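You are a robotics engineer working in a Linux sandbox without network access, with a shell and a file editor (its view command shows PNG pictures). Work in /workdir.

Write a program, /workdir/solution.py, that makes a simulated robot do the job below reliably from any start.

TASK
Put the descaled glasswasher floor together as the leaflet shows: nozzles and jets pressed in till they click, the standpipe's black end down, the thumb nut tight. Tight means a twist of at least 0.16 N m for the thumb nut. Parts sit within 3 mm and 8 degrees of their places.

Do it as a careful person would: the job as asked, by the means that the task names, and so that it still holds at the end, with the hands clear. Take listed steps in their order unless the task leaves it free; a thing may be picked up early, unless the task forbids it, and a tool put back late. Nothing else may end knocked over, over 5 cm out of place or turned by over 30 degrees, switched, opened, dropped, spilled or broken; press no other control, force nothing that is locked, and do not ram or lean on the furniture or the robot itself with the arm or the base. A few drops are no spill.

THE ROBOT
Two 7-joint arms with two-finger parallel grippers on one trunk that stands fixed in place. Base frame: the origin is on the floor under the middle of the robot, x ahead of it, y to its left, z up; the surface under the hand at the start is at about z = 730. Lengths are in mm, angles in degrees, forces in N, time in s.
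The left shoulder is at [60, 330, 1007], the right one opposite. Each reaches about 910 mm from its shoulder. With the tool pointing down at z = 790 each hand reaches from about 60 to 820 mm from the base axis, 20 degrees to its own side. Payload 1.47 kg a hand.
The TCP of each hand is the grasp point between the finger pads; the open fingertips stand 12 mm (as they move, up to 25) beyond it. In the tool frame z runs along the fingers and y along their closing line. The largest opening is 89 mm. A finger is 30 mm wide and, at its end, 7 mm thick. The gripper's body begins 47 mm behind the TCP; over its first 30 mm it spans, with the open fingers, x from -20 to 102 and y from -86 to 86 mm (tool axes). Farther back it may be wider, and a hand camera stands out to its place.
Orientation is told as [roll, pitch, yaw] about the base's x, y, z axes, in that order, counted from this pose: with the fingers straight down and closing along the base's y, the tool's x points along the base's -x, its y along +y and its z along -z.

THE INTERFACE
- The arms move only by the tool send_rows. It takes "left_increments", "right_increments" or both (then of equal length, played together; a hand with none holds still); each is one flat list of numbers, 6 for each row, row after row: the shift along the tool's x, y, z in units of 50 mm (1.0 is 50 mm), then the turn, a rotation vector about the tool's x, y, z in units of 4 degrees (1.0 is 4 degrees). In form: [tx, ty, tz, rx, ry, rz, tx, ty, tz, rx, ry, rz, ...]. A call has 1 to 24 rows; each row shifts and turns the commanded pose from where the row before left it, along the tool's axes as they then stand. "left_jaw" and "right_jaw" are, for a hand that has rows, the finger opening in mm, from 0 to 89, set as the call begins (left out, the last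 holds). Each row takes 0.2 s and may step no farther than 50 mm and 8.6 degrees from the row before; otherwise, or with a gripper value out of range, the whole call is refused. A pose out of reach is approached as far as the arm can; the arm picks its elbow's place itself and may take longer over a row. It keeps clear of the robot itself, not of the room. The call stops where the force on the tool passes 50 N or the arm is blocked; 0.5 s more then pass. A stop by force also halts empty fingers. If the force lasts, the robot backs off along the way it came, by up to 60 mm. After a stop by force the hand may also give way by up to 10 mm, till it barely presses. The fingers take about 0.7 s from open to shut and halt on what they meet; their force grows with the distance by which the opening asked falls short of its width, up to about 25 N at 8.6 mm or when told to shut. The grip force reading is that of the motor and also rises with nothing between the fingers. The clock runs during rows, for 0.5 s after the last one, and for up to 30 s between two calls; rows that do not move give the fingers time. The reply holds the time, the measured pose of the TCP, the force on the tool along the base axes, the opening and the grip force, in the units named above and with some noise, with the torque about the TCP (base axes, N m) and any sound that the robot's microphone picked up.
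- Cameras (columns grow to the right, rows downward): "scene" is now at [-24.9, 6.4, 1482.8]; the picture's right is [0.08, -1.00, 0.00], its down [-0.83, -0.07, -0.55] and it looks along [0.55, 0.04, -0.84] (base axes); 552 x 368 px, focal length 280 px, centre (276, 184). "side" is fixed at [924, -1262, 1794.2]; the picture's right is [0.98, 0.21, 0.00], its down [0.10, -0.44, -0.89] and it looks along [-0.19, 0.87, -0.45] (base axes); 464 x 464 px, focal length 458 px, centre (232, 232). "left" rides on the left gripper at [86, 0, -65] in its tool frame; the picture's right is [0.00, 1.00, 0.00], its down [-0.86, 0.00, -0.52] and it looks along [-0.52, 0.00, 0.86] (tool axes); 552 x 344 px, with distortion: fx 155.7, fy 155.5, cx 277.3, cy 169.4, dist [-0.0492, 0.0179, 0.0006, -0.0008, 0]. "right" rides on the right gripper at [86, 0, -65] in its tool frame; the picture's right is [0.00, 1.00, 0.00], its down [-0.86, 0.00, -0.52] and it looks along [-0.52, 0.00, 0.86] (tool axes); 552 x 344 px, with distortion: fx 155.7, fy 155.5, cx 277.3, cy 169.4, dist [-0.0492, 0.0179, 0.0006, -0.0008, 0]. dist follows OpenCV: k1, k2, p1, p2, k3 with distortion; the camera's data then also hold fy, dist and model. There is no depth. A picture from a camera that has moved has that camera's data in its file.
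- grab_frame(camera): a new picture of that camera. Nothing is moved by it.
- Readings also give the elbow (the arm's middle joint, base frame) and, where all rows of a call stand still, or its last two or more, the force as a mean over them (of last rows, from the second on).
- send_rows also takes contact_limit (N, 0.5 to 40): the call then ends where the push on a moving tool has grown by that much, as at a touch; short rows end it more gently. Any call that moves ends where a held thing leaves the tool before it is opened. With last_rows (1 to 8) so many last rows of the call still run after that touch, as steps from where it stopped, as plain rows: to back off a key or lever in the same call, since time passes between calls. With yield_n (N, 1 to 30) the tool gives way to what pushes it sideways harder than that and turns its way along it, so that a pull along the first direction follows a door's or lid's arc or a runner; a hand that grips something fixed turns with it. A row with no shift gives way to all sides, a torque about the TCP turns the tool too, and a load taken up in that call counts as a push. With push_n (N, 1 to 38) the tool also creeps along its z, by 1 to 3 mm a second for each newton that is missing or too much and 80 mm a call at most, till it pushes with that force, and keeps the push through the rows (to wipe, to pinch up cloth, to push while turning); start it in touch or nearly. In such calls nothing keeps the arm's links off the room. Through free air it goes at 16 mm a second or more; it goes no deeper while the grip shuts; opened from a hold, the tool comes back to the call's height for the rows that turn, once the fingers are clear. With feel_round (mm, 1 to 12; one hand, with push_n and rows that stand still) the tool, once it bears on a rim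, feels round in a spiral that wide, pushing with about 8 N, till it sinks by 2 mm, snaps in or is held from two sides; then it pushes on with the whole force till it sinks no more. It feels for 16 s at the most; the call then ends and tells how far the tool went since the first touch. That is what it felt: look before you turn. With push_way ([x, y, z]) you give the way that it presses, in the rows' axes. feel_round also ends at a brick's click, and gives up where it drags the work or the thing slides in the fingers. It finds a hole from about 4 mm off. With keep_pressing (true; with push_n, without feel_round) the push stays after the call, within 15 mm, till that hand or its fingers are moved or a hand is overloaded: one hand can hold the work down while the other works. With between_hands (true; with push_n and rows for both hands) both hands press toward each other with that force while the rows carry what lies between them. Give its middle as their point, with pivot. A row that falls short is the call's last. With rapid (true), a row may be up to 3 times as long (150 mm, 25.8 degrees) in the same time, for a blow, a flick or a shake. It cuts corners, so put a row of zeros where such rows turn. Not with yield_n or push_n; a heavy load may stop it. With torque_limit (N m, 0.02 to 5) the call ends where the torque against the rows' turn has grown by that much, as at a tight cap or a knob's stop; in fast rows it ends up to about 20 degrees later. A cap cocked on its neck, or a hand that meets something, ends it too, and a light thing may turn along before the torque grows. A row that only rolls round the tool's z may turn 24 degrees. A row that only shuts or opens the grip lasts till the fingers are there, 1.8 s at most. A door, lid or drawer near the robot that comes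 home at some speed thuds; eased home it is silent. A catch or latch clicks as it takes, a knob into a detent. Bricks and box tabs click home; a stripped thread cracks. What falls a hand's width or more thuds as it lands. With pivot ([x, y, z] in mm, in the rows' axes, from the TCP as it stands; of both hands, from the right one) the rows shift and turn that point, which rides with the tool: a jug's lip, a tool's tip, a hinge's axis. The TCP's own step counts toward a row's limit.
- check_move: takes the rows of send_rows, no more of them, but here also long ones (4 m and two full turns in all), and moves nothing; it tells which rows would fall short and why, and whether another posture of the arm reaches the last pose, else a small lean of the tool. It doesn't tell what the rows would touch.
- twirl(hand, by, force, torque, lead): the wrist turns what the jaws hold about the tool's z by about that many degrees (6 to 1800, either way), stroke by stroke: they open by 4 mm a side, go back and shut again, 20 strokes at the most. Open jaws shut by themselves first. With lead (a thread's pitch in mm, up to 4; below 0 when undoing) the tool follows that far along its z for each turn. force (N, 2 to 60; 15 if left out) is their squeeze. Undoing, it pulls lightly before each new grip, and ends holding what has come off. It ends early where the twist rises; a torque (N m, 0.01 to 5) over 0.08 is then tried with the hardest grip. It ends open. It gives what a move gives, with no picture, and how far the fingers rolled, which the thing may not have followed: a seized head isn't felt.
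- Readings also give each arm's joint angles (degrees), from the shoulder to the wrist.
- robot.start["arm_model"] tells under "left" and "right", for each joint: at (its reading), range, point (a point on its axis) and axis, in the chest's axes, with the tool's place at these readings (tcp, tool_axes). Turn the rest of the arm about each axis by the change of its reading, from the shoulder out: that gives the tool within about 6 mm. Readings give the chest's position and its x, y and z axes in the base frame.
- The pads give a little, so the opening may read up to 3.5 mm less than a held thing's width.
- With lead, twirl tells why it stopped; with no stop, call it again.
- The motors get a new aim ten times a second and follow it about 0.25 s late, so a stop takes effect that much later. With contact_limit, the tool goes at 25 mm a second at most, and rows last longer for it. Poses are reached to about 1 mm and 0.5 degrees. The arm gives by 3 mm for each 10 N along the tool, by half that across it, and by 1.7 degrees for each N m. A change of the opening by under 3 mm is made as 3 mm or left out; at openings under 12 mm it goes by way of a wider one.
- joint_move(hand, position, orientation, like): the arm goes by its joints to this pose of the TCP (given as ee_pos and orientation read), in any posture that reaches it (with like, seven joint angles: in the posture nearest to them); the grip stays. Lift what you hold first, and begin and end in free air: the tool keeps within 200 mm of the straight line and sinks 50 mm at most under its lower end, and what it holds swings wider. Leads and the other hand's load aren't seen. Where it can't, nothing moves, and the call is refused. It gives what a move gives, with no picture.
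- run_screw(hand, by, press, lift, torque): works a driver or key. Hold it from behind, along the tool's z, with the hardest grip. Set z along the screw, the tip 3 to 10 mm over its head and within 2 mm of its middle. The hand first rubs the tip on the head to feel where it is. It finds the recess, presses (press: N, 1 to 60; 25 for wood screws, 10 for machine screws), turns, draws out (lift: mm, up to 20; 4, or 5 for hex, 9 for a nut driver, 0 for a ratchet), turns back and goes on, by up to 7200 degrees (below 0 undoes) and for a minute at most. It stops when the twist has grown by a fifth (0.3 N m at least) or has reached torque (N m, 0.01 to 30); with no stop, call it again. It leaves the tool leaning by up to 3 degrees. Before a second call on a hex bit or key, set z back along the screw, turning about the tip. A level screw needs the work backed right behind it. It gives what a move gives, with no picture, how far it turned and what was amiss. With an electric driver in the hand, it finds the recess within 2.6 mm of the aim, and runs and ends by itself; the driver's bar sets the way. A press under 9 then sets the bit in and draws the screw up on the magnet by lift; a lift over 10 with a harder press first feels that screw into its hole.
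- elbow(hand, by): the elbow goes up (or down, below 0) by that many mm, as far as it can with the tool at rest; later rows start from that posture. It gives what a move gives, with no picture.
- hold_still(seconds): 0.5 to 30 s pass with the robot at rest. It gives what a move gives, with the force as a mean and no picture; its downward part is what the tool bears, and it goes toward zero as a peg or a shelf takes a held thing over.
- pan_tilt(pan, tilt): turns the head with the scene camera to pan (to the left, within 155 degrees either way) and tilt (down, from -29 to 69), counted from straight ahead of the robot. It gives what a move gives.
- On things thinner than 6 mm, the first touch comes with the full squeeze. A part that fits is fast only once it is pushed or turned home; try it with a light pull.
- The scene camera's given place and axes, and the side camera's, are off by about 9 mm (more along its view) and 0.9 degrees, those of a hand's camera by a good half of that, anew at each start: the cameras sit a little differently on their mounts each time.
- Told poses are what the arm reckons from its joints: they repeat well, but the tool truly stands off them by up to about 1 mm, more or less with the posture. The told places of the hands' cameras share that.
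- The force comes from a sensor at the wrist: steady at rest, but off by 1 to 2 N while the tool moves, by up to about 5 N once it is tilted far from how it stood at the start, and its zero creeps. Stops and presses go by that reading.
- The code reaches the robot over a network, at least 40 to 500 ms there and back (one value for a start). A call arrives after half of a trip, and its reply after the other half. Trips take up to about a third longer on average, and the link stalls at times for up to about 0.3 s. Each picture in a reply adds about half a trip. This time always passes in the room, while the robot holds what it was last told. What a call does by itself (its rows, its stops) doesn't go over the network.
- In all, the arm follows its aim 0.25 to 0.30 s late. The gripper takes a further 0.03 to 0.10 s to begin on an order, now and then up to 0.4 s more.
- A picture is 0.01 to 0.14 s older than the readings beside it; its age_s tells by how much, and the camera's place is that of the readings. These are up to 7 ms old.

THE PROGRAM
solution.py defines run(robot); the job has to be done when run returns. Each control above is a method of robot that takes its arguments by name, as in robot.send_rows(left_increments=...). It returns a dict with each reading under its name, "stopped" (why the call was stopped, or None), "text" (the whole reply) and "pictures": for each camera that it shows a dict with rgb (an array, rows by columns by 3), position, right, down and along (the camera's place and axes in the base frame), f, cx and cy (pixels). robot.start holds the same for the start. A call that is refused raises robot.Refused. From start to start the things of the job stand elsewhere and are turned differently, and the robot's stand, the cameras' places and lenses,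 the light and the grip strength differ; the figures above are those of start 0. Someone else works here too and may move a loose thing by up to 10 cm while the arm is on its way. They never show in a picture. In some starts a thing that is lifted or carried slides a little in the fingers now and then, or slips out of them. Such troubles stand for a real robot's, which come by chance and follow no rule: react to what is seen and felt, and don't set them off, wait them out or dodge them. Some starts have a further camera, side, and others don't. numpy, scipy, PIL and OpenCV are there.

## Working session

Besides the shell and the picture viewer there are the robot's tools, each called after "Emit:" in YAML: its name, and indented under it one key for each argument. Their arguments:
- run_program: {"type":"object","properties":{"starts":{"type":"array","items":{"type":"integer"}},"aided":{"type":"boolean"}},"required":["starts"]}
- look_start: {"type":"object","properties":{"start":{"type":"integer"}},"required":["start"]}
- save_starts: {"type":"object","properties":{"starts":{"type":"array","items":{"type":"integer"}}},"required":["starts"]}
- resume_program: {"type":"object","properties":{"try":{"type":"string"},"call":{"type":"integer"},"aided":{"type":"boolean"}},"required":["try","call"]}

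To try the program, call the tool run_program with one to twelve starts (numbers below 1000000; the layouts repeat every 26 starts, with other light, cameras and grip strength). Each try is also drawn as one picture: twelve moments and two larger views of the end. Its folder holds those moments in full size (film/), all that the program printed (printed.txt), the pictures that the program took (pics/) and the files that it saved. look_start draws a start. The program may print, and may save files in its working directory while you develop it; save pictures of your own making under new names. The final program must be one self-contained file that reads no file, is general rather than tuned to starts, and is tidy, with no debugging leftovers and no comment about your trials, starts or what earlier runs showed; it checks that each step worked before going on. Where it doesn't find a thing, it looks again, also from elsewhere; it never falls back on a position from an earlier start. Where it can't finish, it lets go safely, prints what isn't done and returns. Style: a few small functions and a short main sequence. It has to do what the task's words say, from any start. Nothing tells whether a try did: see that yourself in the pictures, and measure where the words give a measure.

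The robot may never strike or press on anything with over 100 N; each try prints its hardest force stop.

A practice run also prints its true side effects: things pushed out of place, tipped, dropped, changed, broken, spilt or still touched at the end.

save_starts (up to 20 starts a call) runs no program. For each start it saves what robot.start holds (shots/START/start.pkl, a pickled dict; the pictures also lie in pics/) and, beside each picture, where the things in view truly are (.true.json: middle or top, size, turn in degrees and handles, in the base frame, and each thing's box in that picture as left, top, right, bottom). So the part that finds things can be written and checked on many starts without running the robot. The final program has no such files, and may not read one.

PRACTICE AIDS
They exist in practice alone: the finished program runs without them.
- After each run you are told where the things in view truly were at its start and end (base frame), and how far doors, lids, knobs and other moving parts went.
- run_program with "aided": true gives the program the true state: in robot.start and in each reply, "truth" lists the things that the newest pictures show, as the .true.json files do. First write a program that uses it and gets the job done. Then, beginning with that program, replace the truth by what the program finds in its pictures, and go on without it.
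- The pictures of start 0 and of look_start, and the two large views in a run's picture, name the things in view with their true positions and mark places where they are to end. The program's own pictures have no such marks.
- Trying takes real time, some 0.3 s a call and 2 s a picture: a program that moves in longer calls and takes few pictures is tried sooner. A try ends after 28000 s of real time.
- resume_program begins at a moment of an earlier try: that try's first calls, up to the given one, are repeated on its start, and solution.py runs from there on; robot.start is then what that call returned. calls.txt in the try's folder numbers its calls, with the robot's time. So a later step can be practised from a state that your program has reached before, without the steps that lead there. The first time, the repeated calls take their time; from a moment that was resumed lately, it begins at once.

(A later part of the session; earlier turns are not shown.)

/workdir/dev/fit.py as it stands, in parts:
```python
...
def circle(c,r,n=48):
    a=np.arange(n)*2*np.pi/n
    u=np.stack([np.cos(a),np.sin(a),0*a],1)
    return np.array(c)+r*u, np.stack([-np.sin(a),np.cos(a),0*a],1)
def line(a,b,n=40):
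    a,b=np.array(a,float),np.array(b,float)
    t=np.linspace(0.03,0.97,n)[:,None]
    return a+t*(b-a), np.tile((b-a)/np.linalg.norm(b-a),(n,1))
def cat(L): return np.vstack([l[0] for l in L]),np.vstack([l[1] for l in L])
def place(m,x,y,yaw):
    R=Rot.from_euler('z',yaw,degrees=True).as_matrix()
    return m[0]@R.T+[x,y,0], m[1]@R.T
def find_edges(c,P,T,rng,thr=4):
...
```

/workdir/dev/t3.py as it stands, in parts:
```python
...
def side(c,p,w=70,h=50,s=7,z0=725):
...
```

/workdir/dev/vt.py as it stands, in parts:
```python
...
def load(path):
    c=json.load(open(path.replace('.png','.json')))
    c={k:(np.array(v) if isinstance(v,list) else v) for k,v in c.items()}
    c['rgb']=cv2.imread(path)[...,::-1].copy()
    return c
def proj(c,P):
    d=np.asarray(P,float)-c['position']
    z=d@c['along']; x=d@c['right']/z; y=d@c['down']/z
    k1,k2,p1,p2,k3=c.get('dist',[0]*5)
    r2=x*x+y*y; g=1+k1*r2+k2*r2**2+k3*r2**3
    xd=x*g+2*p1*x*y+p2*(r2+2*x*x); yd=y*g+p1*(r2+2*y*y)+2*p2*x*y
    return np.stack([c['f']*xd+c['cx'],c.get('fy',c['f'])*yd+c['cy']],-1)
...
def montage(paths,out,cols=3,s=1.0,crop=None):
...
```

```bash
cd /workdir/runs/006_start0; grep -v -E "^(left|right)_|chest|head pan" printed.txt | cut -c1-300 | head -120; ls pics
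```

```text
right n 12 dt 2.04 clk 3.1 [ 449.5 -330.5  950.9] [0.0, 0.2, -90.1] F [0.1, 0.1, 0.3] T [-0.03, 0.03, -0.01] open 88.8 0.1 None [] J [53.2, -22.3, -48.9, 134.0, -18.6, 62.3, -74.5]
right n 12 dt 2.08 clk 6.3 [ 551.  -329.1  850.1] [0.0, -0.1, -178.9] F [0.2, 0.1, 0.6] T [-0.02, 0.03, 0.0] open 88.8 0.1 None [] J [49.6, 20.5, -52.1, 120.7, 21.5, 48.5, -16.4]
clock: 7.6
right hand out of reach, approached as far as the arm can: row 1
(0, 0, 0) [0. 0. 0.] [ 550.8 -329.1  850.1] [0.0, 0.0, -178.7]
(0, 0, 0) [0. 0. 0.] [ 550.8 -329.1  850.1] [0.0, 0.0, -178.7]
(0.2, 0, 0) [0. 0. 0.] [ 550.8 -329.1  850.1] [0.0, 0.0, -178.7]
(0.2, 0, 0) [0. 0. 0.] [ 550.8 -329.1  850.1] [0.0, 0.0, -178.7]
(0.2, 0, 0) [ 1.   0.  -0.1] [ 551.8 -329.1  850. ] [0.0, 0.0, -178.7]
(0.2, 0, 0) [0.  0.  0.1] [ 551.8 -329.1  850.1] [0.0, 0.0, -178.7]
(-0.2, 0, 0) [ 0.   0.  -0.1] [ 551.8 -329.1  850. ] [0.0, 0.0, -178.7]
(-0.2, 0, 0) [0. 0. 0.] [ 551.8 -329.1  850. ] [0.0, 0.0, -178.7]
(-0.2, 0, 0) [-0.9  0.4  0. ] [ 550.9 -328.7  850. ] [0.0, 0.0, -178.7]
(-0.2, 0, 0) [0. 0. 0.] [ 550.9 -328.7  850. ] [0.0, 0.0, -178.7]
(0, 0.5, 0) [ 0.  -0.1  0. ] [ 550.9 -328.8  850. ] [0.0, 0.0, -178.7]
(0, 0.5, 0) [-0.2  1.  -0.1] [ 550.7 -327.8  849.9] [0.0, 0.0, -178.7]
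(0, 0.5, 0) [ 0.  -0.1  0. ] [ 550.7 -327.9  849.9] [0.0, 0.0, -178.7]
(0, -0.5, 0) [ 0.  -0.1  0. ] [ 550.7 -328.   849.9] [0.0, 0.0, -178.7]
(0, -0.5, 0) [ 0.2 -1.1  0.3] [ 550.9 -329.1  850.2] [0.0, 0.0, -178.7]
(0, 0, -5) [ 0.  -0.3 -4.6] [ 550.9 -329.4  845.6] [0.0, -0.1, -178.7]
(0, 0, -5) [ 0.1  0.4 -5.5] [ 551.  -329.   840.1] [0.0, -0.1, -178.7]
(0, 0, -5) [ 0.2 -0.1 -5.1] [ 551.2 -329.1  835. ] [0.0, -0.1, -178.7]
(0, 0, 5) [-0.4  0.2  4.9] [ 550.8 -328.9  839.9] [0.0, 0.0, -178.7]
(0, 0, 5) [0.7 0.  5.6] [ 551.5 -328.9  845.5] [0.0, 0.0, -178.7]
(0, 0, 5) [-0.6  0.1  4.9] [ 550.9 -328.8  850.4] [0.0, 0.0, -178.7]
(0, 0, -5) [ 0.3 -0.2 -5.4] [ 551.2 -329.   845. ] [0.0, -0.1, -178.7]
(20, 0, 0) [19.6  0.1  0.2] [ 570.8 -328.9  845.2] [0.0, -0.1, -178.8]
(0, 0, 0) [-0.2  0.3  0.1] [ 570.6 -328.6  845.3] [0.0, 0.0, -178.7]
(-20, 0, 0) [-19.8   0.4  -0.1] [ 550.8 -328.2  845.2] [0.0, 0.0, -178.7]
(0, 0, 0) [ 0.3 -0.2  0.1] [ 551.1 -328.4  845.3] [0.0, 0.0, -178.7]
(20, 0, 0) [20.  -0.4 -0.5] [ 571.1 -328.8  844.8] [0.0, -0.1, -178.7]
(-20, 0, 0) [-20.1   0.9   0. ] [ 551.  -327.9  844.8] [0.0, 0.0, -178.7]
(0, 20, 0) [ 0.  18.9  0.6] [ 551.  -309.   845.4] [0.1, 0.0, -178.8]
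(0, -20, 0) [  0.3 -19.7  -0.5] [ 551.3 -328.7  844.9] [0.0, -0.1, -178.7]
(0, 0, 40) [-1.1  0.1 40. ] [ 550.2 -328.6  884.9] [0.0, 0.0, -178.7]
(0, 0, -40) [  1.1  -0.9 -39.7] [ 551.3 -329.5  845.2] [0.0, -0.1, -178.8]
(0, 0, 40) [-0.1  0.3 40.3] [ 551.2 -329.2  885.5] [0.0, 0.0, -178.7]
(0, 0, -40) [  0.1   0.7 -40.5] [ 551.3 -328.5  845. ] [0.1, -0.1, -178.7]
slow (0, 0, 40) [-0.2  0.  40.3] [ 551.1 -328.5  885.3] [0.0, 0.0, -178.7]
slow (0, 0, -40) [  0.1   0.2 -40.4] [ 551.2 -328.3  844.9] [0.0, 0.0, -178.7]
slow (30, 0, 0) [29.2 -0.2 -0.2] [ 580.4 -328.5  844.7] [0.0, 0.0, -178.7]
slow (-30, 0, 0) [-29.9  -0.2   0.2] [ 550.5 -328.7  844.9] [0.0, 0.0, -178.7]
slow (0, 30, 0) [ 0.3 30.1  0.1] [ 550.8 -298.6  845. ] [0.0, 0.0, -178.7]
slow (0, -30, 0) [  0.  -29.9  -0.2] [ 550.8 -328.5  844.8] [0.0, 0.0, -178.7]
right n 12 dt 1.55 clk 60.3 [ 449.6 -149.4  980.2] [0.2, 0.0, -90.0] F [0.1, 0.3, 0.0] T [-0.04, 0.01, 0.0] open 19.5 0.0 None [] J [57.9, -9.7, -31.2, 123.7, -5.6, 64.5, -60.6]
right n 6 dt 1.42 clk 62.3 [451.7 -60.4 979.4] [-0.4, 44.7, -90.5] F [0.7, -0.8, 0.6] T [0.06, 0.06, 0.09] open 19.5 0.0 None [] J [70.2, -12.1, -48.2, 134.0, 47.1, 46.4, -99.7]
left n 12 dt 1.50 clk 65.5 [449.6 200.6 980.5] [0.2, -0.2, 90.1] F [0.1, 0.4, 0.1] T [-0.08, 0.02, 0.01] open 5.1 0.1 None [] J [25.2, -11.6, -6.2, 126.9, -1.6, 64.8, -70.2]
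left n 6 dt 1.47 clk 67.5 [449.7  59.3 979.9] [0.0, 45.2, 90.1] F [0.4, 0.4, -0.1] T [-0.09, 0.07, -0.05] open 5.1 0.1 None [] J [33.9, -8.3, -14.0, 133.7, 54.9, 51.5, -105.0]
left n 16 dt 1.90 clk 71.9 [450.7  -7.7 981.2] [-0.1, 45.3, 90.0] F [0.6, 0.3, 0.4] T [-0.04, 0.07, -0.06] open 5.1 0.0 stopped in row 16 (left hand): the force on the tool changed by as much as was asked (hand on the other arm); the commanded pose now lies on the row's line, as far along as the too
clock: 71.9
left joints allow a turn about the tool's z of: [70.0, -270.0]
stopped in row 16 (left hand): the force on the tool changed by as much as was asked (hand on the other arm); the commanded pose now lies on the row's line, as far along as the tool got
left n 4 dt 1.06 clk 75.1 [449.7 150.2 979.4] [-0.1, 45.3, 90.0] F [0.3, 0.2, -0.1] T [-0.06, 0.06, -0.05] open 5.1 0.1 None [] J [26.2, -12.2, -20.2, 136.2, 48.8, 60.2, -111.0]
right n 6 dt 1.20 clk 78.0 [ 519.5 -101.1 1000.3] [-0.1, -0.1, -90.1] F [0.4, -0.2, 0.5] T [0.03, 0.07, 0.0] open 19.5 0.1 None [] J [64.9, 9.6, -41.5, 102.4, 6.7, 70.6, -68.3]
left n 6 dt 1.42 clk 80.0 [ 450.6  199.7 1000.8] [-0.2, -0.1, 89.7] F [0.0, -0.1, 0.3] T [0.0, 0.02, 0.02] open 14.4 0.0 None [] J [22.0, -12.4, -3.2, 124.5, -0.9, 67.7, -71.1]
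right n 13 dt 2.45 clk 85.2 [520.    0.9 959.3] [39.8, -0.1, 0.3] F [0.7, 0.0, 0.2] T [-0.02, 0.09, 0.08] open 19.5 0.1 None [] J [-48.2, 50.9, 86.4, 117.8, -26.0, 37.8, -136.4]
000_left.json
000_left.png
000_right.json
000_right.png
000_scene.json
000_scene.png
000_side.json
000_side.png
061_scene.json
061_scene.png
063_scene.json
063_scene.png
064_left.json
064_left.png
065_right.json
065_right.png
067_left.json
067_left.png
068_right.json
068_right.png
074_scene.json
074_scene.png
075_left.json
075_left.png
076_right.json
076_right.png
```

```bash
cd /workdir/dev; sed -n 3,22p ../runs/006_start0/printed.txt | cut -c1-200; python3 -c "
from vt import *
montage([f'../runs/006_start0/pics/{n}.png' for n in ('063_scene','064_left','067_left','068_right','074_scene','075_left')],'/tmp/a.png',2,1.6)
"
```

```text
clock: 7.6
left_ee_pos: [403.7, 226.4, 1035.6]
left_orientation: [0.0, 0.0, -0.1]
left_contact_force: [-0.1, 0.0, 0.1]
left_ft_torque: [-0.01, 0.0, 0.01]
left_opening: 88.8
left_grasp_force: 0.0
left_joint angles: [37.0, -24.6, -16.7, 128.4, -7.1, 75.4, -156.5]
left_elbow: [8.0, 388.2, 1294.1]
right_ee_pos: [550.8, -329.0, 850.2]
right_orientation: [0.0, 0.0, -178.7]
right_contact_force: [0.1, -0.2, 0.5]
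right_ft_torque: [0.03, 0.02, 0.0]
right_opening: 88.8
right_grasp_force: 0.0
right_joint angles: [41.4, 17.3, -43.0, 121.2, 16.0, 47.1, -12.6]
right_elbow: [176.0, -275.0, 1274.9]
right hand out of reach, approached as far as the arm can: row 1
chest position: [-0.1, 0.1, 1007.1]
chest axes: [[1.0, 0.0, 0.0], [0.0, 1.0, 0.0], [0.0, 0.0, 1.0]]
```

View /tmp/a.png

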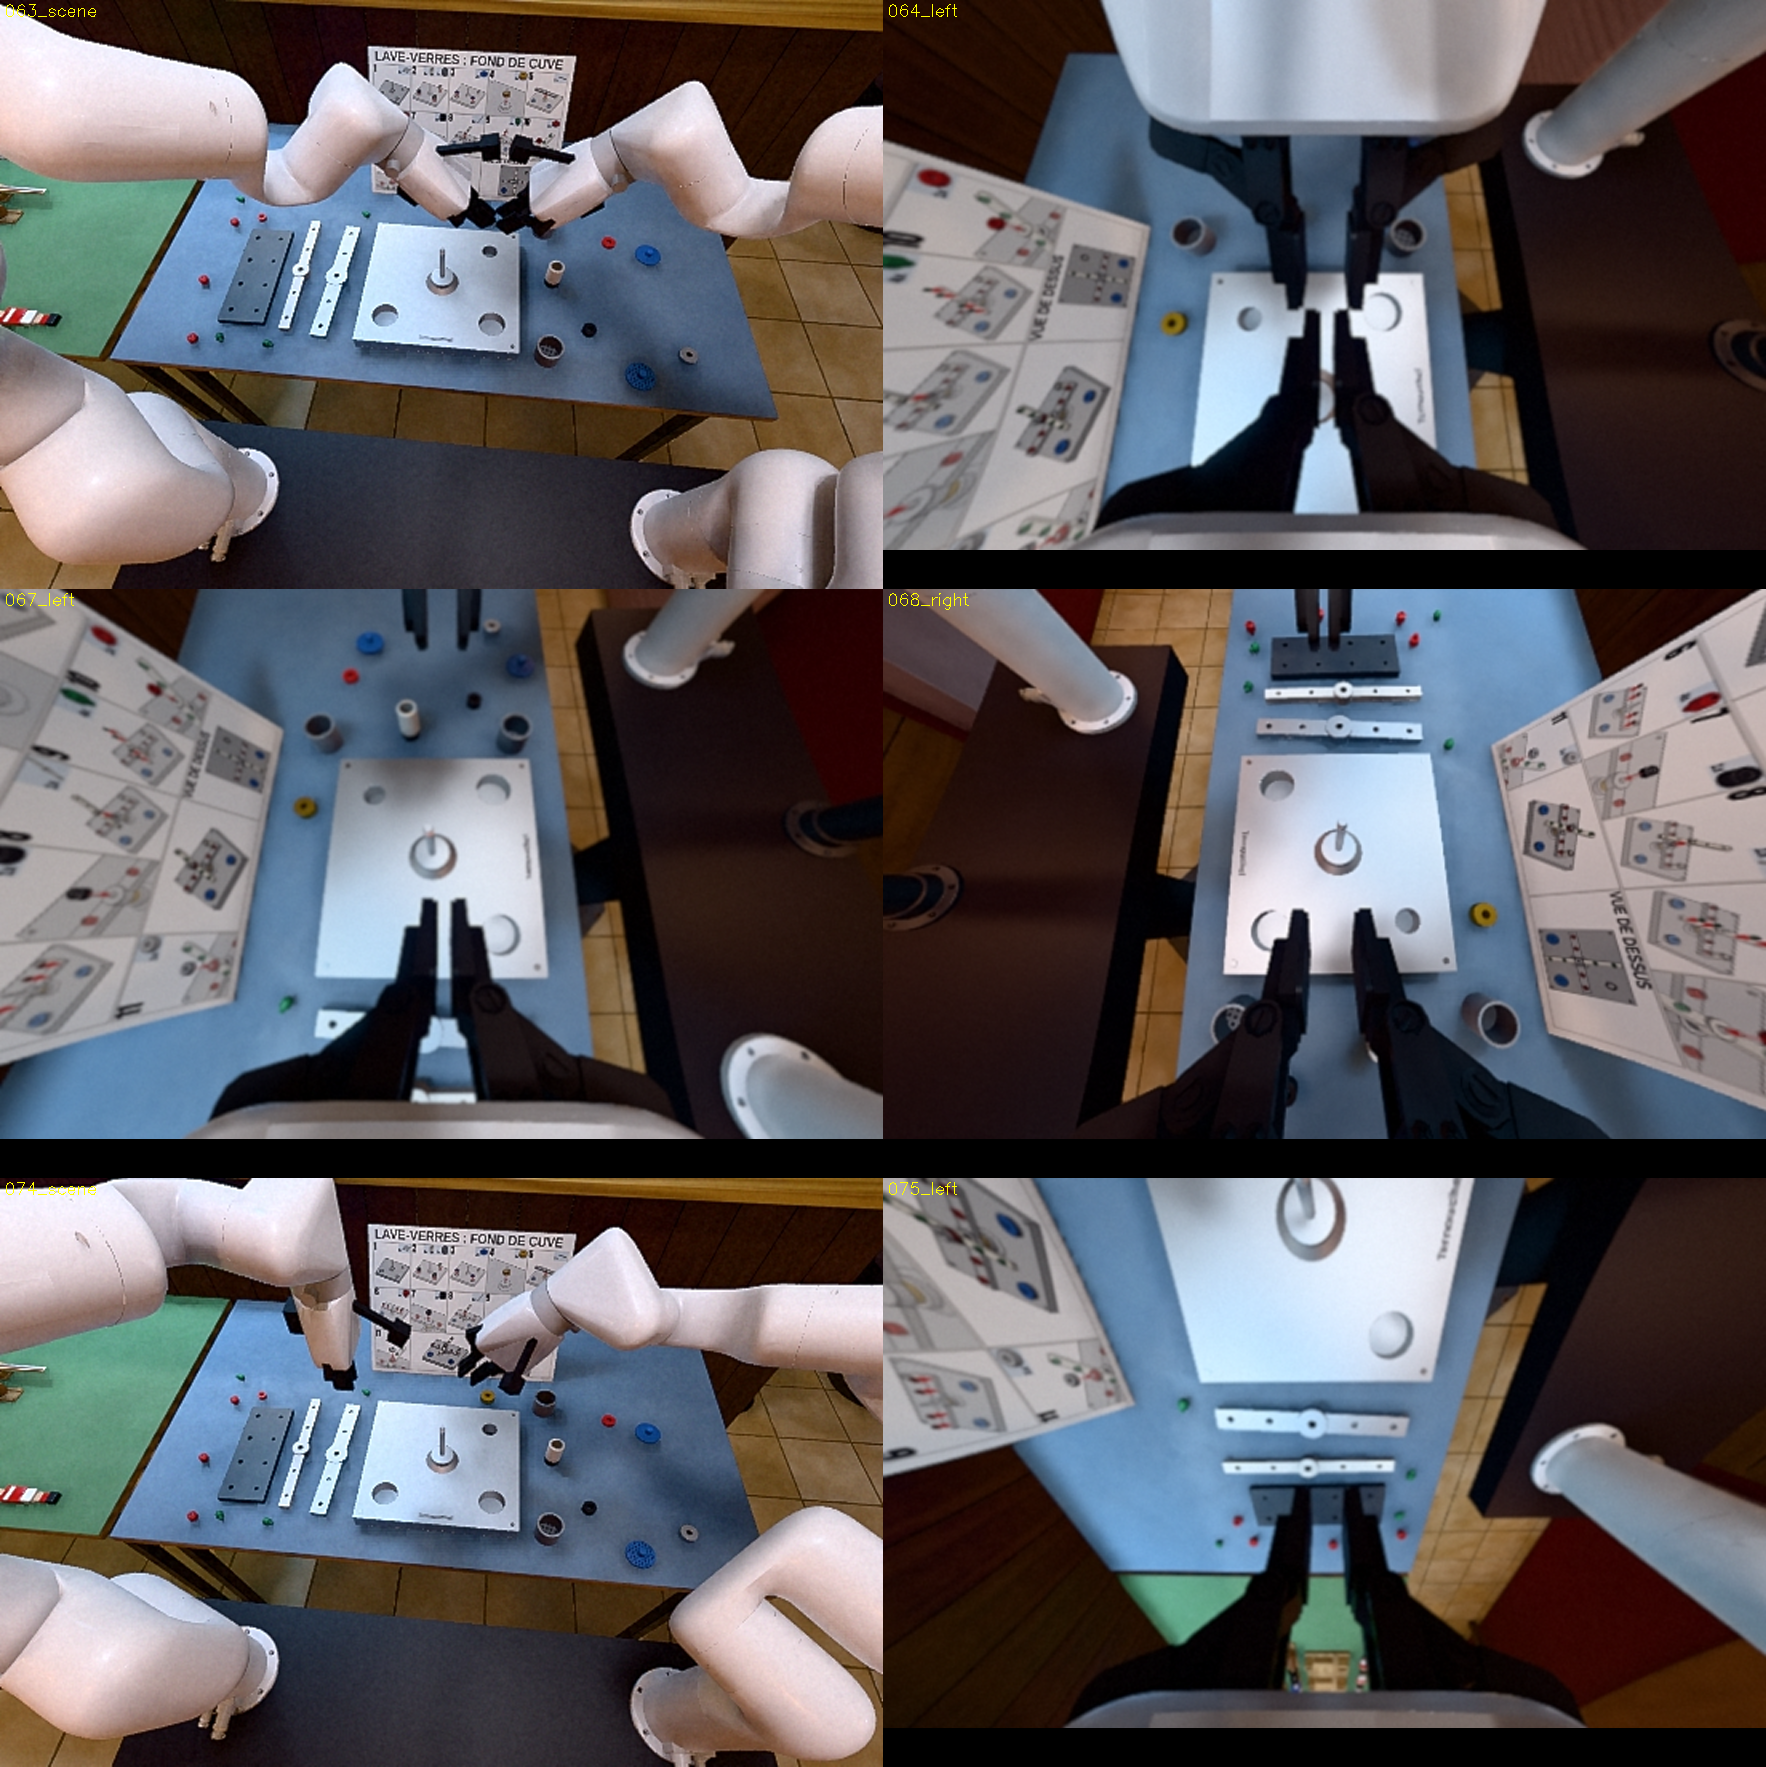

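```bash
cd /workdir/dev; cat > base.py <<'EOF'
import time, pickle
import numpy as np, cv2
from scipy.spatial.transform import Rotation as Rot
np.set_printoptions(precision=2, suppress=True, linewidth=200)
R0 = np.diag([-1.0, 1.0, -1.0])
def rpy(r, p, y): return Rot.from_euler('xyz', [r, p, y], degrees=True).as_matrix() @ R0
def tip(w): return 11.85 + np.sqrt(55**2 - (35.5 - (89 - w) / 2)**2) - 42
UP = np.array([0, 0, 1.])
class H:
    def __init__(s, robot, side):
        s.r, s.side = robot, side
        s.take(robot.start if side + '_ee_pos' in robot.start else robot.hold_still(seconds=0.5)); s.sync()
    def sync(s): s.p, s.R, s.n = s.mp.copy(), s.mR.copy(), 1
    def take(s, rep):
        s.rep = rep
        s.mp = np.array(rep[s.side + '_ee_pos'], float)
        s.mR = rpy(*rep[s.side + '_orientation'])
        return rep
    def rows(s, p, R, step=45, turn=8):
        p = np.array(p, float)
        rv = Rot.from_matrix(s.R.T @ R).as_rotvec(degrees=True)
        n = int(max(1, np.ceil(np.linalg.norm(p - s.p) / step), np.ceil(np.linalg.norm(rv) / turn)))
        out = []
        for i in range(n):
            Ri = s.R @ Rot.from_rotvec(rv * i / n, degrees=True).as_matrix()
            out.append(np.r_[Ri.T @ (p - s.p) / n / 50, rv / n / 4])
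        return out
    def show(s, tag):
        rep = s.rep
        extra = [l for l in rep['text'].split('\n') if not l.startswith(('left_', 'right_', 'chest', 'head', 'clock')) and 'joints allow' not in l]
        print(tag, s.side[0], rep['clock'], s.mp, rep[s.side + '_orientation'], 'F', rep[s.side + '_contact_force'], 'T', rep[s.side+'_ft_torque'], 'w', rep[s.side + '_opening'], rep[s.side+'_grasp_force'], 'J', [int(j) for j in rep[s.side+'_joint angles']], extra or '')
    def send(s, rows, jaw=None, tag='', **kw):
        for i in range(0, len(rows), 24):
            a = {s.side + '_increments': [float(x) for x in np.ravel(rows[i:i + 24])]}
            if jaw is not None: a[s.side + '_jaw'] = float(jaw)
            rep = s.take(s.r.send_rows(**a, **kw))
            for r in rows[i:i+24]:
                s.p = s.p + s.R @ r[:3] * 50; s.R = s.R @ Rot.from_rotvec(r[3:] * 4, degrees=True).as_matrix()
            if tag or rep['stopped'] or 'reach' in rep['text']: s.show(tag)
            if rep['stopped'] or np.linalg.norm(s.mp - s.p) > 4 and not kw or 'push_n' in kw or 'yield_n' in kw: s.sync(); break
            if not kw and np.linalg.norm(rep[s.side + '_contact_force']) < 3:
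                s.n += 1; g = max(1 / s.n, 0.1)
                s.p = s.p + g * (s.mp - s.p)
                s.R = s.R @ Rot.from_rotvec(g * Rot.from_matrix(s.R.T @ s.mR).as_rotvec()).as_matrix()
        return rep
    def go(s, p, R=None, jaw=None, step=45, **kw):
        return s.send(s.rows(p, s.R if R is None else R, step), jaw, **kw)
    def by(s, d, **kw): return s.go(s.p + np.array(d, float), **kw)
    def jaw(s, w, tag='jaw'): return s.send([np.zeros(6)] * 3, jaw=w, tag=tag)
    def snap(s): return s.r.grab_frame(camera=s.side)
def pick(h, x, y, ztip, w, R, off=(0, 0)):
    p = np.array([x, y, ztip + tip(w)]) - R @ np.array([off[0], off[1], 0])
    h.go([p[0], p[1], 930], R, jaw=min(w + 20, 89)); h.go(p); h.jaw(0, 'grasp'); h.by([0, 0, 15]); h.snap(); h.go([p[0], p[1], 930])
def truth(h):
    for t in h.snap().get('truth', []): print('   ', t['name'], t['centre'], t['yaw'], t['tilt'])
EOF
cat > ex4.py <<'EOF'
def run(robot):
    L, R = H(robot, 'left'), H(robot, 'right')
    L.go([400, 450, 1000], rpy(0,0,90))
    def put(x, y, z0, z1, w, Rm, lim=8):
        R.go([x, y, 930], Rm); R.go([x, y, z0 + tip(w)], tag='above')
        rep = R.go([x, y, z1 - 3 + tip(w)], step=3, contact_limit=lim, tag='down')
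        print('short by', R.mp[2] - tip(w) - z1)
        if R.mp[2] - tip(w) - z1 > 2:
            R.send([np.zeros(6)] * 2, push_n=10, feel_round=4, tag='feel')
            R.go([R.p[0], R.p[1], z1 - 3 + tip(w)], step=3, contact_limit=lim, tag='down')
            print('short by', R.mp[2] - tip(w) - z1)
        R.jaw(w + 14); R.go([x, y, 930])
    Rm = rpy(0, 0, -90)
    pick(R, 506.2, -170, 768, 30, Rm); put(549.3, -40.5, 765+38+4, 737+38, 30, Rm)
    pick(R, 340, -155, 760, 48, Rm); put(379.4, 149.3, 765+30+4, 737+30, 48, Rm)
    pick(R, 643, -157, 760, 48, Rm); put(379.4+2, -50.7+1.5, 765+30+4, 737+30, 48, Rm)
    pick(R, 311.2, -318.5, 743, 14, Rm); put(379.4, 149.3, 777+13+4, 771+13, 14, Rm)
    pick(R, 591, -375, 743, 14, Rm); put(379.4-1.5, -50.7+1.5, 777+13+4, 771+13, 14, Rm)
    pick(R, 662.3, -33.7, 733, 32, Rm); put(464.35, 49.3, 868+3+4, 785+3, 32, Rm)
    truth(R)
    R.go([400, -400, 1000])
    Rm = rpy(0, 0, 180-3)
    L.go([400, 450, 1000], Rm)
    pick(L, 472.3-45, 265.9+45*0.0524, 733, 28, Rm)
    L.go([464.35, 49.3+45, 930], rpy(0, 0, 90), tag='over')
    L.go([464.35, 49.3+45, 868+3+4+tip(28)], tag='above'); L.snap()
    L.go([464.35, 49.3+45, 800+tip(28)], step=3, contact_limit=6, tag='down'); L.snap()
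    if L.mp[2] > 850:
        L.send([np.zeros(6)] * 2, push_n=8, feel_round=4, tag='feel')
        L.go([L.p[0], L.p[1], 800+tip(28)], step=3, contact_limit=6, tag='down')
    L.jaw(50); L.by([0,0,100]); truth(L)
EOF
cat base.py ex4.py > ../solution.py
```

```text
(no output)
```

Emit:
run_program:
  starts: [0]
  aided: true

```text
start 0: the program ran to its end; ended at 178 s after 92 calls; force stops 0; side effects: none; picture: runs/007_start0/film.png
truly, at the start (base frame, mm): glasswasher floor middle [465.0, 50.0, 799.0], turned -90.0 degrees; filter cup middle [341.0, -155.0, 750.0], turned -20.0 degrees; strainer lid middle [313.0, -319.0, 741.0], turned 163.0 degrees; filter cup middle [644.0, -157.0, 750.0], turned -60.0 degrees; strainer lid middle [592.0, -375.0, 741.0], turned 153.0 degrees; standpipe middle [507.0, -170.0, 759.0], turned 11.0 degrees; bearing bush middle [663.0, -34.0, 737.0], turned 78.0 degrees; wash arm middle [472.0, 266.0, 739.0], turned -3.0 degrees; spacer middle [399.0, -237.0, 737.0], turned 19.0 degrees; rinse arm middle [482.0, 343.0, 738.0], turned 1.0 degrees; thrust washer middle [622.0, -298.0, 734.0], turned -62.0 degrees; wash nozzle middle [440.0, 533.0, 740.0], turned 162.0 degrees; wash nozzle middle [619.0, 470.0, 740.0], turned 173.0 degrees; wash nozzle middle [310.0, 503.0, 740.0], turned -26.0 degrees; wash nozzle middle [597.0, 524.0, 740.0], turned -41.0 degrees; rinse jet middle [314.0, 362.0, 737.0], turned -102.0 degrees
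truly, at the end (base frame, mm): glasswasher floor middle [465.0, 50.0, 799.0], turned -90.0 degrees; filter cup middle [379.0, 150.0, 757.0], turned -19.0 degrees; strainer lid middle [379.0, 150.0, 781.0], turned 163.0 degrees; filter cup middle [380.0, -51.0, 757.0], turned -60.0 degrees; strainer lid middle [379.0, -51.0, 781.0], turned 155.0 degrees; standpipe middle [550.0, -40.0, 766.0], turned 12.0 degrees; bearing bush middle [465.0, 49.0, 792.0], turned 74.0 degrees; wash arm middle [466.0, 50.0, 809.0], turned -90.0 degrees; spacer middle [399.0, -237.0, 737.0], turned 19.0 degrees; rinse arm middle [482.0, 343.0, 738.0], turned 1.0 degrees; thrust washer middle [622.0, -298.0, 734.0], turned -62.0 degrees; wash nozzle middle [440.0, 533.0, 740.0], turned 162.0 degrees; wash nozzle middle [310.0, 503.0, 740.0], turned -26.0 degrees; rinse jet middle [653.0, 241.0, 737.0], turned 62.0 degrees; thumb nut middle [361.0, -411.0, 738.0], turned -83.0 degrees; leaflet middle [822.0, 30.0, 863.0], turned -90.0 degrees
 commanded pose now lies on the row's line, as far along as the tool got"]
short by 8.497273212056598
jaw r 145.2 [464.2  49.6 820.9] [0.5, 0.3, -89.4] F [0.5, -0.4, 0.5] T [0.06, 0.09, 0.0] w 45.6 0.1 J [68, 29, -28, 107, 18, 47, -59] 
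    glasswasher floor [465.0, 50.0, 799.0] -90.0 0
    filter cup [379.0, 150.0, 757.0] -19.0 0
    strainer lid [379.0, 150.0, 781.0] 163.0 0
    filter cup [380.0, -51.0, 757.0] -60.0 0
    strainer lid [379.0, -51.0, 781.0] 155.0 0
    standpipe [550.0, -40.0, 766.0] 12.0 0
    bearing bush [465.0, 49.0, 792.0] 74.0 0
    wash arm [472.0, 266.0, 739.0] -3.0 0
    spacer [399.0, -237.0, 737.0] 19.0 0
    rinse arm [482.0, 343.0, 738.0] 1.0 0
    thrust washer [622.0, -298.0, 734.0] -62.0 0
    wash nozzle [440.0, 533.0, 740.0] 162.0 0
    wash nozzle [619.0, 470.0, 740.0] 173.0 180
    wash nozzle [310.0, 503.0, 740.0] -26.0 0
    wash nozzle [597.0, 524.0, 740.0] -41.0 0
    rinse jet [314.0, 362.0, 737.0] -102.0 90
grasp l 158.2 [427.2 268.6 756.6] [0.0, -0.1, 176.9] F [0.5, 0.2, 0.2] T [-0.03, -0.06, 0.02] w 30.0 24.3 J [3, 8, 6, 149, -2, 22, 8] 
over l 164.6 [464.2  94.2 929.2] [0.0, 0.0, 90.4] F [0.2, 0.4, -1.7] T [0.02, 0.05, 0.02] w 30.0 25.0 J [17, 2, 12, 121, 0, 56, -59] 
above l 165.7 [464.3  95.2 898.5] [0.0, -0.1, 90.4] F [0.5, 0.3, -1.6] T [0.04, 0.09, 0.02] w 30.0 25.7 J [17, 4, 12, 123, -1, 52, -58] 
down l 171.8 [464.9  95.  827.6] [0.0, 0.0, 90.4] F [0.3, 0.2, -1.7] T [0.03, 0.04, 0.01] w 30.0 25.0 J [18, 11, 12, 127, -3, 40, -56] 
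down l 172.8 [465.2  94.8 826.7] [0.0, 0.2, 90.3] F [-0.9, 1.0, 2.6] T [-0.06, 0.11, -0.04] w 30.0 24.6 J [17, 12, 12, 127, -3, 40, -56] 
jaw l 175.7 [465.1  94.8 826.7] [0.0, 0.1, 90.4] F [0.2, 0.2, -0.1] T [-0.03, 0.05, 0.01] w 49.5 0.1 J [17, 12, 12, 127, -3, 40, -56] 
    glasswasher floor [465.0, 50.0, 799.0] -90.0 0
    filter cup [379.0, 150.0, 757.0] -19.0 0
    strainer lid [379.0, 150.0, 781.0] 163.0 0
    filter cup [380.0, -51.0, 757.0] -60.0 0
    strainer lid [379.0, -51.0, 781.0] 155.0 0
    standpipe [550.0, -40.0, 766.0] 12.0 0
    bearing bush [465.0, 49.0, 792.0] 74.0 0
    wash arm [466.0, 50.0, 809.0] -90.0 0
    spacer [399.0, -237.0, 737.0] 19.0 0
    rinse arm [482.0, 343.0, 738.0] 1.0 0
    thrust washer [622.0, -298.0, 734.0] -62.0 0
    wash nozzle [440.0, 533.0, 740.0] 162.0 0
    wash nozzle [310.0, 503.0, 740.0] -26.0 0
    rinse jet [653.0, 241.0, 737.0] 62.0 90
    thumb nut [361.0, -411.0, 738.0] -83.0 0
    leaflet [822.0, 30.0, 863.0] -90.0 0
```

```bash
cd /workdir/runs/007_start0; cat printed.txt | cut -c1-420; ls pics | grep png | tr '\n' ' '; tail -3 calls.txt
```

```text
grasp r 9.7 [ 506.4 -169.7  793. ] [0.1, -0.2, -90.0] F [-0.1, 0.1, 0.1] T [-0.01, 0.01, 0.0] w 29.1 24.7 J [64, 23, -44, 126, 26, 39, -88] 
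above r 15.8 [549.  -40.5 831.6] [0.0, 0.1, -90.0] F [0.4, -0.1, 0.2] T [0.01, 0.05, 0.0] w 29.1 24.9 J [67, 35, -43, 101, 29, 54, -78] 
down r 19.0 [549.2 -39.5 800.1] [-0.1, 0.1, -90.0] F [-1.1, -0.5, 5.4] T [-0.07, 0.1, -0.02] w 29.1 24.9 J [65, 38, -40, 102, 31, 50, -79] 
short by 0.5782522686533866
jaw r 21.0 [549.1 -39.5 800.1] [0.0, 0.1, -90.0] F [0.3, -0.1, 0.7] T [0.03, 0.05, 0.01] w 44.4 0.0 J [65, 38, -40, 102, 31, 50, -79] 
grasp r 27.8 [ 339.4 -155.3  783.1] [0.0, 0.1, -89.9] F [0.2, 0.2, 0.3] T [-0.03, 0.03, 0.0] w 47.1 24.7 J [86, -6, -56, 157, -12, 26, -49] 
above r 35.9 [378.9 150.3 823. ] [0.0, 0.0, -90.0] F [0.5, 0.3, -0.4] T [-0.04, 0.07, 0.0] w 47.1 24.4 J [85, 34, -33, 100, 23, 52, -48] 
down r 39.1 [379.5 150.2 790.2] [0.1, 0.1, -90.0] F [-0.3, -1.2, 4.5] T [0.03, 0.05, 0.0] w 47.1 24.6 J [83, 37, -31, 101, 25, 48, -49] 
short by 0.4349737787082404
jaw r 41.3 [379.6 150.3 790.2] [0.1, 0.1, -90.0] F [0.5, -0.4, 0.6] T [0.06, 0.08, 0.0] w 62.1 0.1 J [83, 37, -31, 101, 25, 48, -49] 
grasp r 49.5 [ 643.1 -155.9  783.6] [0.1, 0.1, -90.0] F [0.7, 0.3, 0.3] T [-0.05, 0.1, -0.01] w 48.0 24.3 J [45, 45, -36, 91, 32, 53, -92] 
above r 56.9 [381.3 -49.5 821.3] [0.1, 0.1, -90.0] F [0.1, 0.1, 0.2] T [-0.02, 0.02, 0.0] w 48.0 24.9 J [82, 7, -41, 137, 8, 37, -54] 
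down r 58.5 [380.2 -48.8 816.3] [0.0, 0.1, -90.0] F [-0.3, -0.3, 1.3] T [0.0, 0.11, 0.0] w 48.0 25.1 J [82, 8, -40, 137, 9, 36, -55] ["stopped in row 4 (right hand): the force on the tool changed by as much as was asked; the commanded pose now lies on the row's line, as far along as the tool got"]
short by 26.53497377870815
feel r 62.6 [379.5 -49.3 789.8] [1.0, 0.7, -90.1] F [0.2, 0.0, 0.8] T [0.0, 0.02, 0.0] w 48.0 24.9 J [80, 12, -37, 138, 14, 31, -58] ['the right tool went since the first touch: [-0.9, -0.7, -26.5]', 'stopped in row 2 (right hand): it sank and bears again, or is held from two sides; the commanded pose is now the measured one']
down r 64.2 [379.6 -49.1 789.8] [1.0, 0.7, -90.1] F [-0.2, -0.3, 1.1] T [-0.02, 0.03, 0.0] w 48.0 24.4 J [79, 12, -37, 138, 14, 31, -58] ["stopped in row 2 (right hand): the force on the tool changed by as much as was asked; the commanded pose now lies on the row's line, as far along as the tool got"]
short by 0.03497377870814944
jaw r 65.8 [379.6 -49.1 789.8] [1.0, 0.7, -90.1] F [0.2, -0.1, 0.2] T [0.01, 0.03, 0.0] w 62.1 0.1 J [79, 12, -37, 138, 14, 31, -58] 
grasp r 73.5 [ 311.2 -318.6  766.5] [0.1, 0.4, -90.0] F [0.3, -0.2, 0.4] T [0.04, 0.05, 0.0] w 13.5 24.5 J [58, -29, -71, 169, -55, 34, -50] 
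above r 82.6 [378.1 149.8 818.6] [-0.1, -0.1, -90.1] F [0.2, 0.0, -0.2] T [0.0, 0.03, 0.0] w 13.5 24.9 J [80, 33, -28, 100, 19, 50, -46] 
down r 84.4 [378.5 150.3 806.5] [0.0, 0.0, -90.1] F [0.5, 0.6, 1.9] T [0.01, 0.0, 0.0] w 13.5 25.1 J [80, 34, -27, 101, 20, 49, -46] 
short by -2.3136243346451693
jaw r 86.0 [378.2 149.7 805.7] [0.0, 0.0, -90.1] F [0.5, -0.2, 0.6] T [-0.03, 0.07, 0.0] w 27.6 0.0 J [80, 34, -27, 101, 20, 49, -46] 
grasp r 94.2 [ 590.9 -373.9  767.9] [-0.1, 0.0, -89.9] F [0.0, 0.3, 0.5] T [-0.04, 0.01, 0.0] w 13.5 25.2 J [32, 36, -40, 111, 34, 43, -117] 
above r 103.0 [377.5 -48.4 819.1] [-0.1, 0.0, -89.9] F [0.7, 0.4, 0.0] T [-0.05, 0.11, 0.0] w 13.5 24.9 J [74, 6, -33, 137, 6, 37, -53] 
down r 104.8 [377.5 -48.7 814.3] [-0.1, 0.0, -89.9] F [0.4, -0.2, 0.5] T [0.04, 0.07, 0.0] w 13.5 25.0 J [74, 7, -32, 137, 6, 36, -53] ["stopped in row 5 (right hand): the force on the tool changed by as much as was asked; the commanded pose now lies on the row's line, as far along as the tool got"]
short by 5.486375665354785
feel r 109.8 [378.5 -50.1 807.5] [0.4, -0.1, -89.3] F [0.1, -0.7, 2.1] T [0.02, 0.03, 0.0] w 13.5 24.9 J [73, 8, -31, 138, 7, 34, -54] ['the right tool went since the first touch: [0.7, -2.3, -6.0]', 'stopped in row 2 (right hand): it sank and bears again, or is held from two sides; the commanded pose is now the measured one']
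down r 110.8 [378.6 -49.6 807.4] [0.4, -0.1, -89.3] F [-0.5, -0.9, 5.4] T [-0.03, 0.06, 0.0] w 13.5 25.0 J [73, 8, -31, 138, 7, 34, -54] 
short by -1.413624334645192
jaw r 112.8 [378.6 -49.6 807.5] [0.3, -0.1, -89.3] F [0.5, -0.1, 0.8] T [0.02, 0.08, 0.01] w 27.6 0.0 J [73, 8, -31, 138, 7, 34, -54] 
grasp r 121.7 [661.6 -34.  757.3] [0.2, 0.4, -89.8] F [0.3, 0.8, 1.8] T [0.02, 0.05, 0.01] w 31.2 25.0 J [42, 57, -26, 70, 26, 58, -77] 
above r 128.2 [464.7  49.5 899.3] [0.0, 0.1, -90.1] F [0.4, 0.2, -0.5] T [-0.03, 0.06, 0.0] w 31.2 24.6 J [72, 23, -33, 102, 14, 58, -56] 
down r 133.9 [464.5  49.3 826.7] [-0.1, 0.0, -90.1] F [0.8, 0.1, -0.4] T [0.02, 0.1, 0.01] w 31.2 24.8 J [69, 29, -30, 106, 18, 49, -59] 
down r 135.6 [465.1  49.9 821. ] [-0.1, 0.0, -90.1] F [0.6, 0.1, 0.6] T [-0.04, 0.08, -0.01] w 31.2 24.4 J [69, 29, -29, 106, 19, 48, -59] ["stopped in row 5 (right hand): the force on the tool changed by as much as was asked; the commanded pose now lies on the row's line, as far along as the tool got"]
short by 8.59727321205662
feel r 142.2 [464.2  49.6 820.9] [0.5, 0.3, -89.4] F [2.1, 2.0, -0.3] T [0.0, 0.01, 0.0] w 31.2 24.4 J [68, 29, -28, 107, 18, 47, -59] ['the right tool went since the first touch: [-1.0, -0.7, 0.0]', 'stopped in row 2 (right hand): it sank and bears again, or is held from two sides; the commanded pose is now the measured one']
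down r 143.6 [464.2  49.7 820.9] [0.5, 0.3, -89.4] F [0.2, 0.0, 0.9] T [0.02, 0.08, 0.0] w 31.2 25.1 J [68, 29, -28, 107, 18, 47, -59] ["stopped in row 3 (right hand): the force on the tool changed by as much as was asked; the commanded pose now lies on the row's line, as far along as the tool got"]
short by 8.497273212056598
jaw r 145.2 [464.2  49.6 820.9] [0.5, 0.3, -89.4] F [0.5, -0.4, 0.5] T [0.06, 0.09, 0.0] w 45.6 0.1 J [68, 29, -28, 107, 18, 47, -59] 
    glasswasher floor [465.0, 50.0, 799.0] -90.0 0
    filter cup [379.0, 150.0, 757.0] -19.0 0
    strainer lid [379.0, 150.0, 781.0] 163.0 0
    filter cup [380.0, -51.0, 757.0] -60.0 0
    strainer lid [379.0, -51.0, 781.0] 155.0 0
    standpipe [550.0, -40.0, 766.0] 12.0 0
    bearing bush [465.0, 49.0, 792.0] 74.0 0
    wash arm [472.0, 266.0, 739.0] -3.0 0
    spacer [399.0, -237.0, 737.0] 19.0 0
    rinse arm [482.0, 343.0, 738.0] 1.0 0
    thrust washer [622.0, -298.0, 734.0] -62.0 0
    wash nozzle [440.0, 533.0, 740.0] 162.0 0
    wash nozzle [619.0, 470.0, 740.0] 173.0 180
    wash nozzle [310.0, 503.0, 740.0] -26.0 0
    wash nozzle [597.0, 524.0, 740.0] -41.0 0
    rinse jet [314.0, 362.0, 737.0] -102.0 90
grasp l 158.2 [427.2 268.6 756.6] [0.0, -0.1, 176.9] F [0.5, 0.2, 0.2] T [-0.03, -0.06, 0.02] w 30.0 24.3 J [3, 8, 6, 149, -2, 22, 8] 
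over l 164.6 [464.2  94.2 929.2] [0.0, 0.0, 90.4] F [0.2, 0.4, -1.7] T [0.02, 0.05, 0.02] w 30.0 25.0 J [17, 2, 12, 121, 0, 56, -59] 
above l 165.7 [464.3  95.2 898.5] [0.0, -0.1, 90.4] F [0.5, 0.3, -1.6] T [0.04, 0.09, 0.02] w 30.0 25.7 J [17, 4, 12, 123, -1, 52, -58] 
down l 171.8 [464.9  95.  827.6] [0.0, 0.0, 90.4] F [0.3, 0.2, -1.7] T [0.03, 0.04, 0.01] w 30.0 25.0 J [18, 11, 12, 127, -3, 40, -56] 
down l 172.8 [465.2  94.8 826.7] [0.0, 0.2, 90.3] F [-0.9, 1.0, 2.6] T [-0.06, 0.11, -0.04] w 30.0 24.6 J [17, 12, 12, 127, -3, 40, -56] 
jaw l 175.7 [465.1  94.8 826.7] [0.0, 0.1, 90.4] F [0.2, 0.2, -0.1] T [-0.03, 0.05, 0.01] w 49.5 0.1 J [17, 12, 12, 127, -3, 40, -56] 
    glasswasher floor [465.0, 50.0, 799.0] -90.0 0
    filter cup [379.0, 150.0, 757.0] -19.0 0
    strainer lid [379.0, 150.0, 781.0] 163.0 0
    filter cup [380.0, -51.0, 757.0] -60.0 0
    strainer lid [379.0, -51.0, 781.0] 155.0 0
    standpipe [550.0, -40.0, 766.0] 12.0 0
    bearing bush [465.0, 49.0, 792.0] 74.0 0
    wash arm [466.0, 50.0, 809.0] -90.0 0
    spacer [399.0, -237.0, 737.0] 19.0 0
    rinse arm [482.0, 343.0, 738.0] 1.0 0
    thrust washer [622.0, -298.0, 734.0] -62.0 0
    wash nozzle [440.0, 533.0, 740.0] 162.0 0
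    wash nozzle [310.0, 503.0, 740.0] -26.0 0
    rinse jet [653.0, 241.0, 737.0] 62.0 90
    thumb nut [361.0, -411.0, 738.0] -83.0 0
    leaflet [822.0, 30.0, 863.0] -90.0 0
000_left.png 000_right.png 000_scene.png 000_side.png 007_right.png 021_right.png 036_right.png 053_right.png 067_right.png 084_right.png 097_right.png 106_left.png 110_left.png 114_left.png 117_left.png 90 175.7 s send_rows
91 177.1 s send_rows
92 177.4 s grab_frame
```

```bash
cd /workdir/dev; cat > t4.py <<'EOF'
from fit import *
import pickle
np.set_printoptions(precision=2,suppress=True,linewidth=200)
V=pickle.load(open('/tmp/V.pkl','rb'))
def arm_model(g):
    L,W,z,a,b,r,R,zh=g
    m=[line([-L,-W,z],[-R-3,-W,z],14),line([R+3,-W,z],[L,-W,z],14),line([-L,W,z],[-R-3,W,z],14),line([R+3,W,z],[L,W,z],14),line([L,-W,z],[L,W,z],6),line([-L,-W,z],[-L,W,z],6)]
    m+=[circle([d,0,z],r,16) for d in (-b,-a,a,b)]+[circle([0,0,zh],R,24),circle([0,0,zh],5.5,16)]
    return cat(m)
for name,x in (('wash',[472.2,265.9,-3,135,15,744,58,115,4.5,22,748]),('rinse',[481.2,343,1,135,10,743,55,112,3.5,17,747])):
    x=np.array(x,float)
    W=[c for c in V if np.linalg.norm(c['position'][:2]-x[:2])<170 and c['position'][2]<1000 and 'left' in c['name']]
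    print([c['name'] for c in W])
    for rng in (3,2,1.5,1.5):
        P,T=place(arm_model(x[3:]),*x[:3])
        E=[find_edges(c,P,T,rng) for c in W]
        def res(y):
            P,T=place(arm_model(y[3:]),*y[:3])
            return np.concatenate([w*np.sum((proj(c,P)-m)*n,1) for c,(m,n,w) in zip(W,E)])
        r=least_squares(res,x,loss='cauchy',f_scale=0.3); x=r.x
    print(name,x)
montage([f'../runs/007_start0/pics/{n}.png' for n in ('007_right','021_right','053_right','084_right','097_right','106_left','110_left','114_left','117_left')],'/tmp/a.png',3,1.15)
EOF
python3 t4.py
```

```text
['004s/049_left', '004s/054_left', '005s/116_left', '005s/118_left', '005s/120_left', '005s/122_left', '005s/124_left', '005s/127_left', '005s/130_left', '005s/132_left', '005s/135_left']
wash [472.23 265.98  -2.94 134.56  15.19 743.68  59.84 114.44   4.46  21.73 747.44]
['004s/044_left', '004s/049_left', '004s/054_left', '005s/130_left', '005s/132_left', '005s/135_left']
rinse [481.2  342.98   0.76 135.06  10.21 743.16  54.99 112.06   3.65  16.92 746.76]
```

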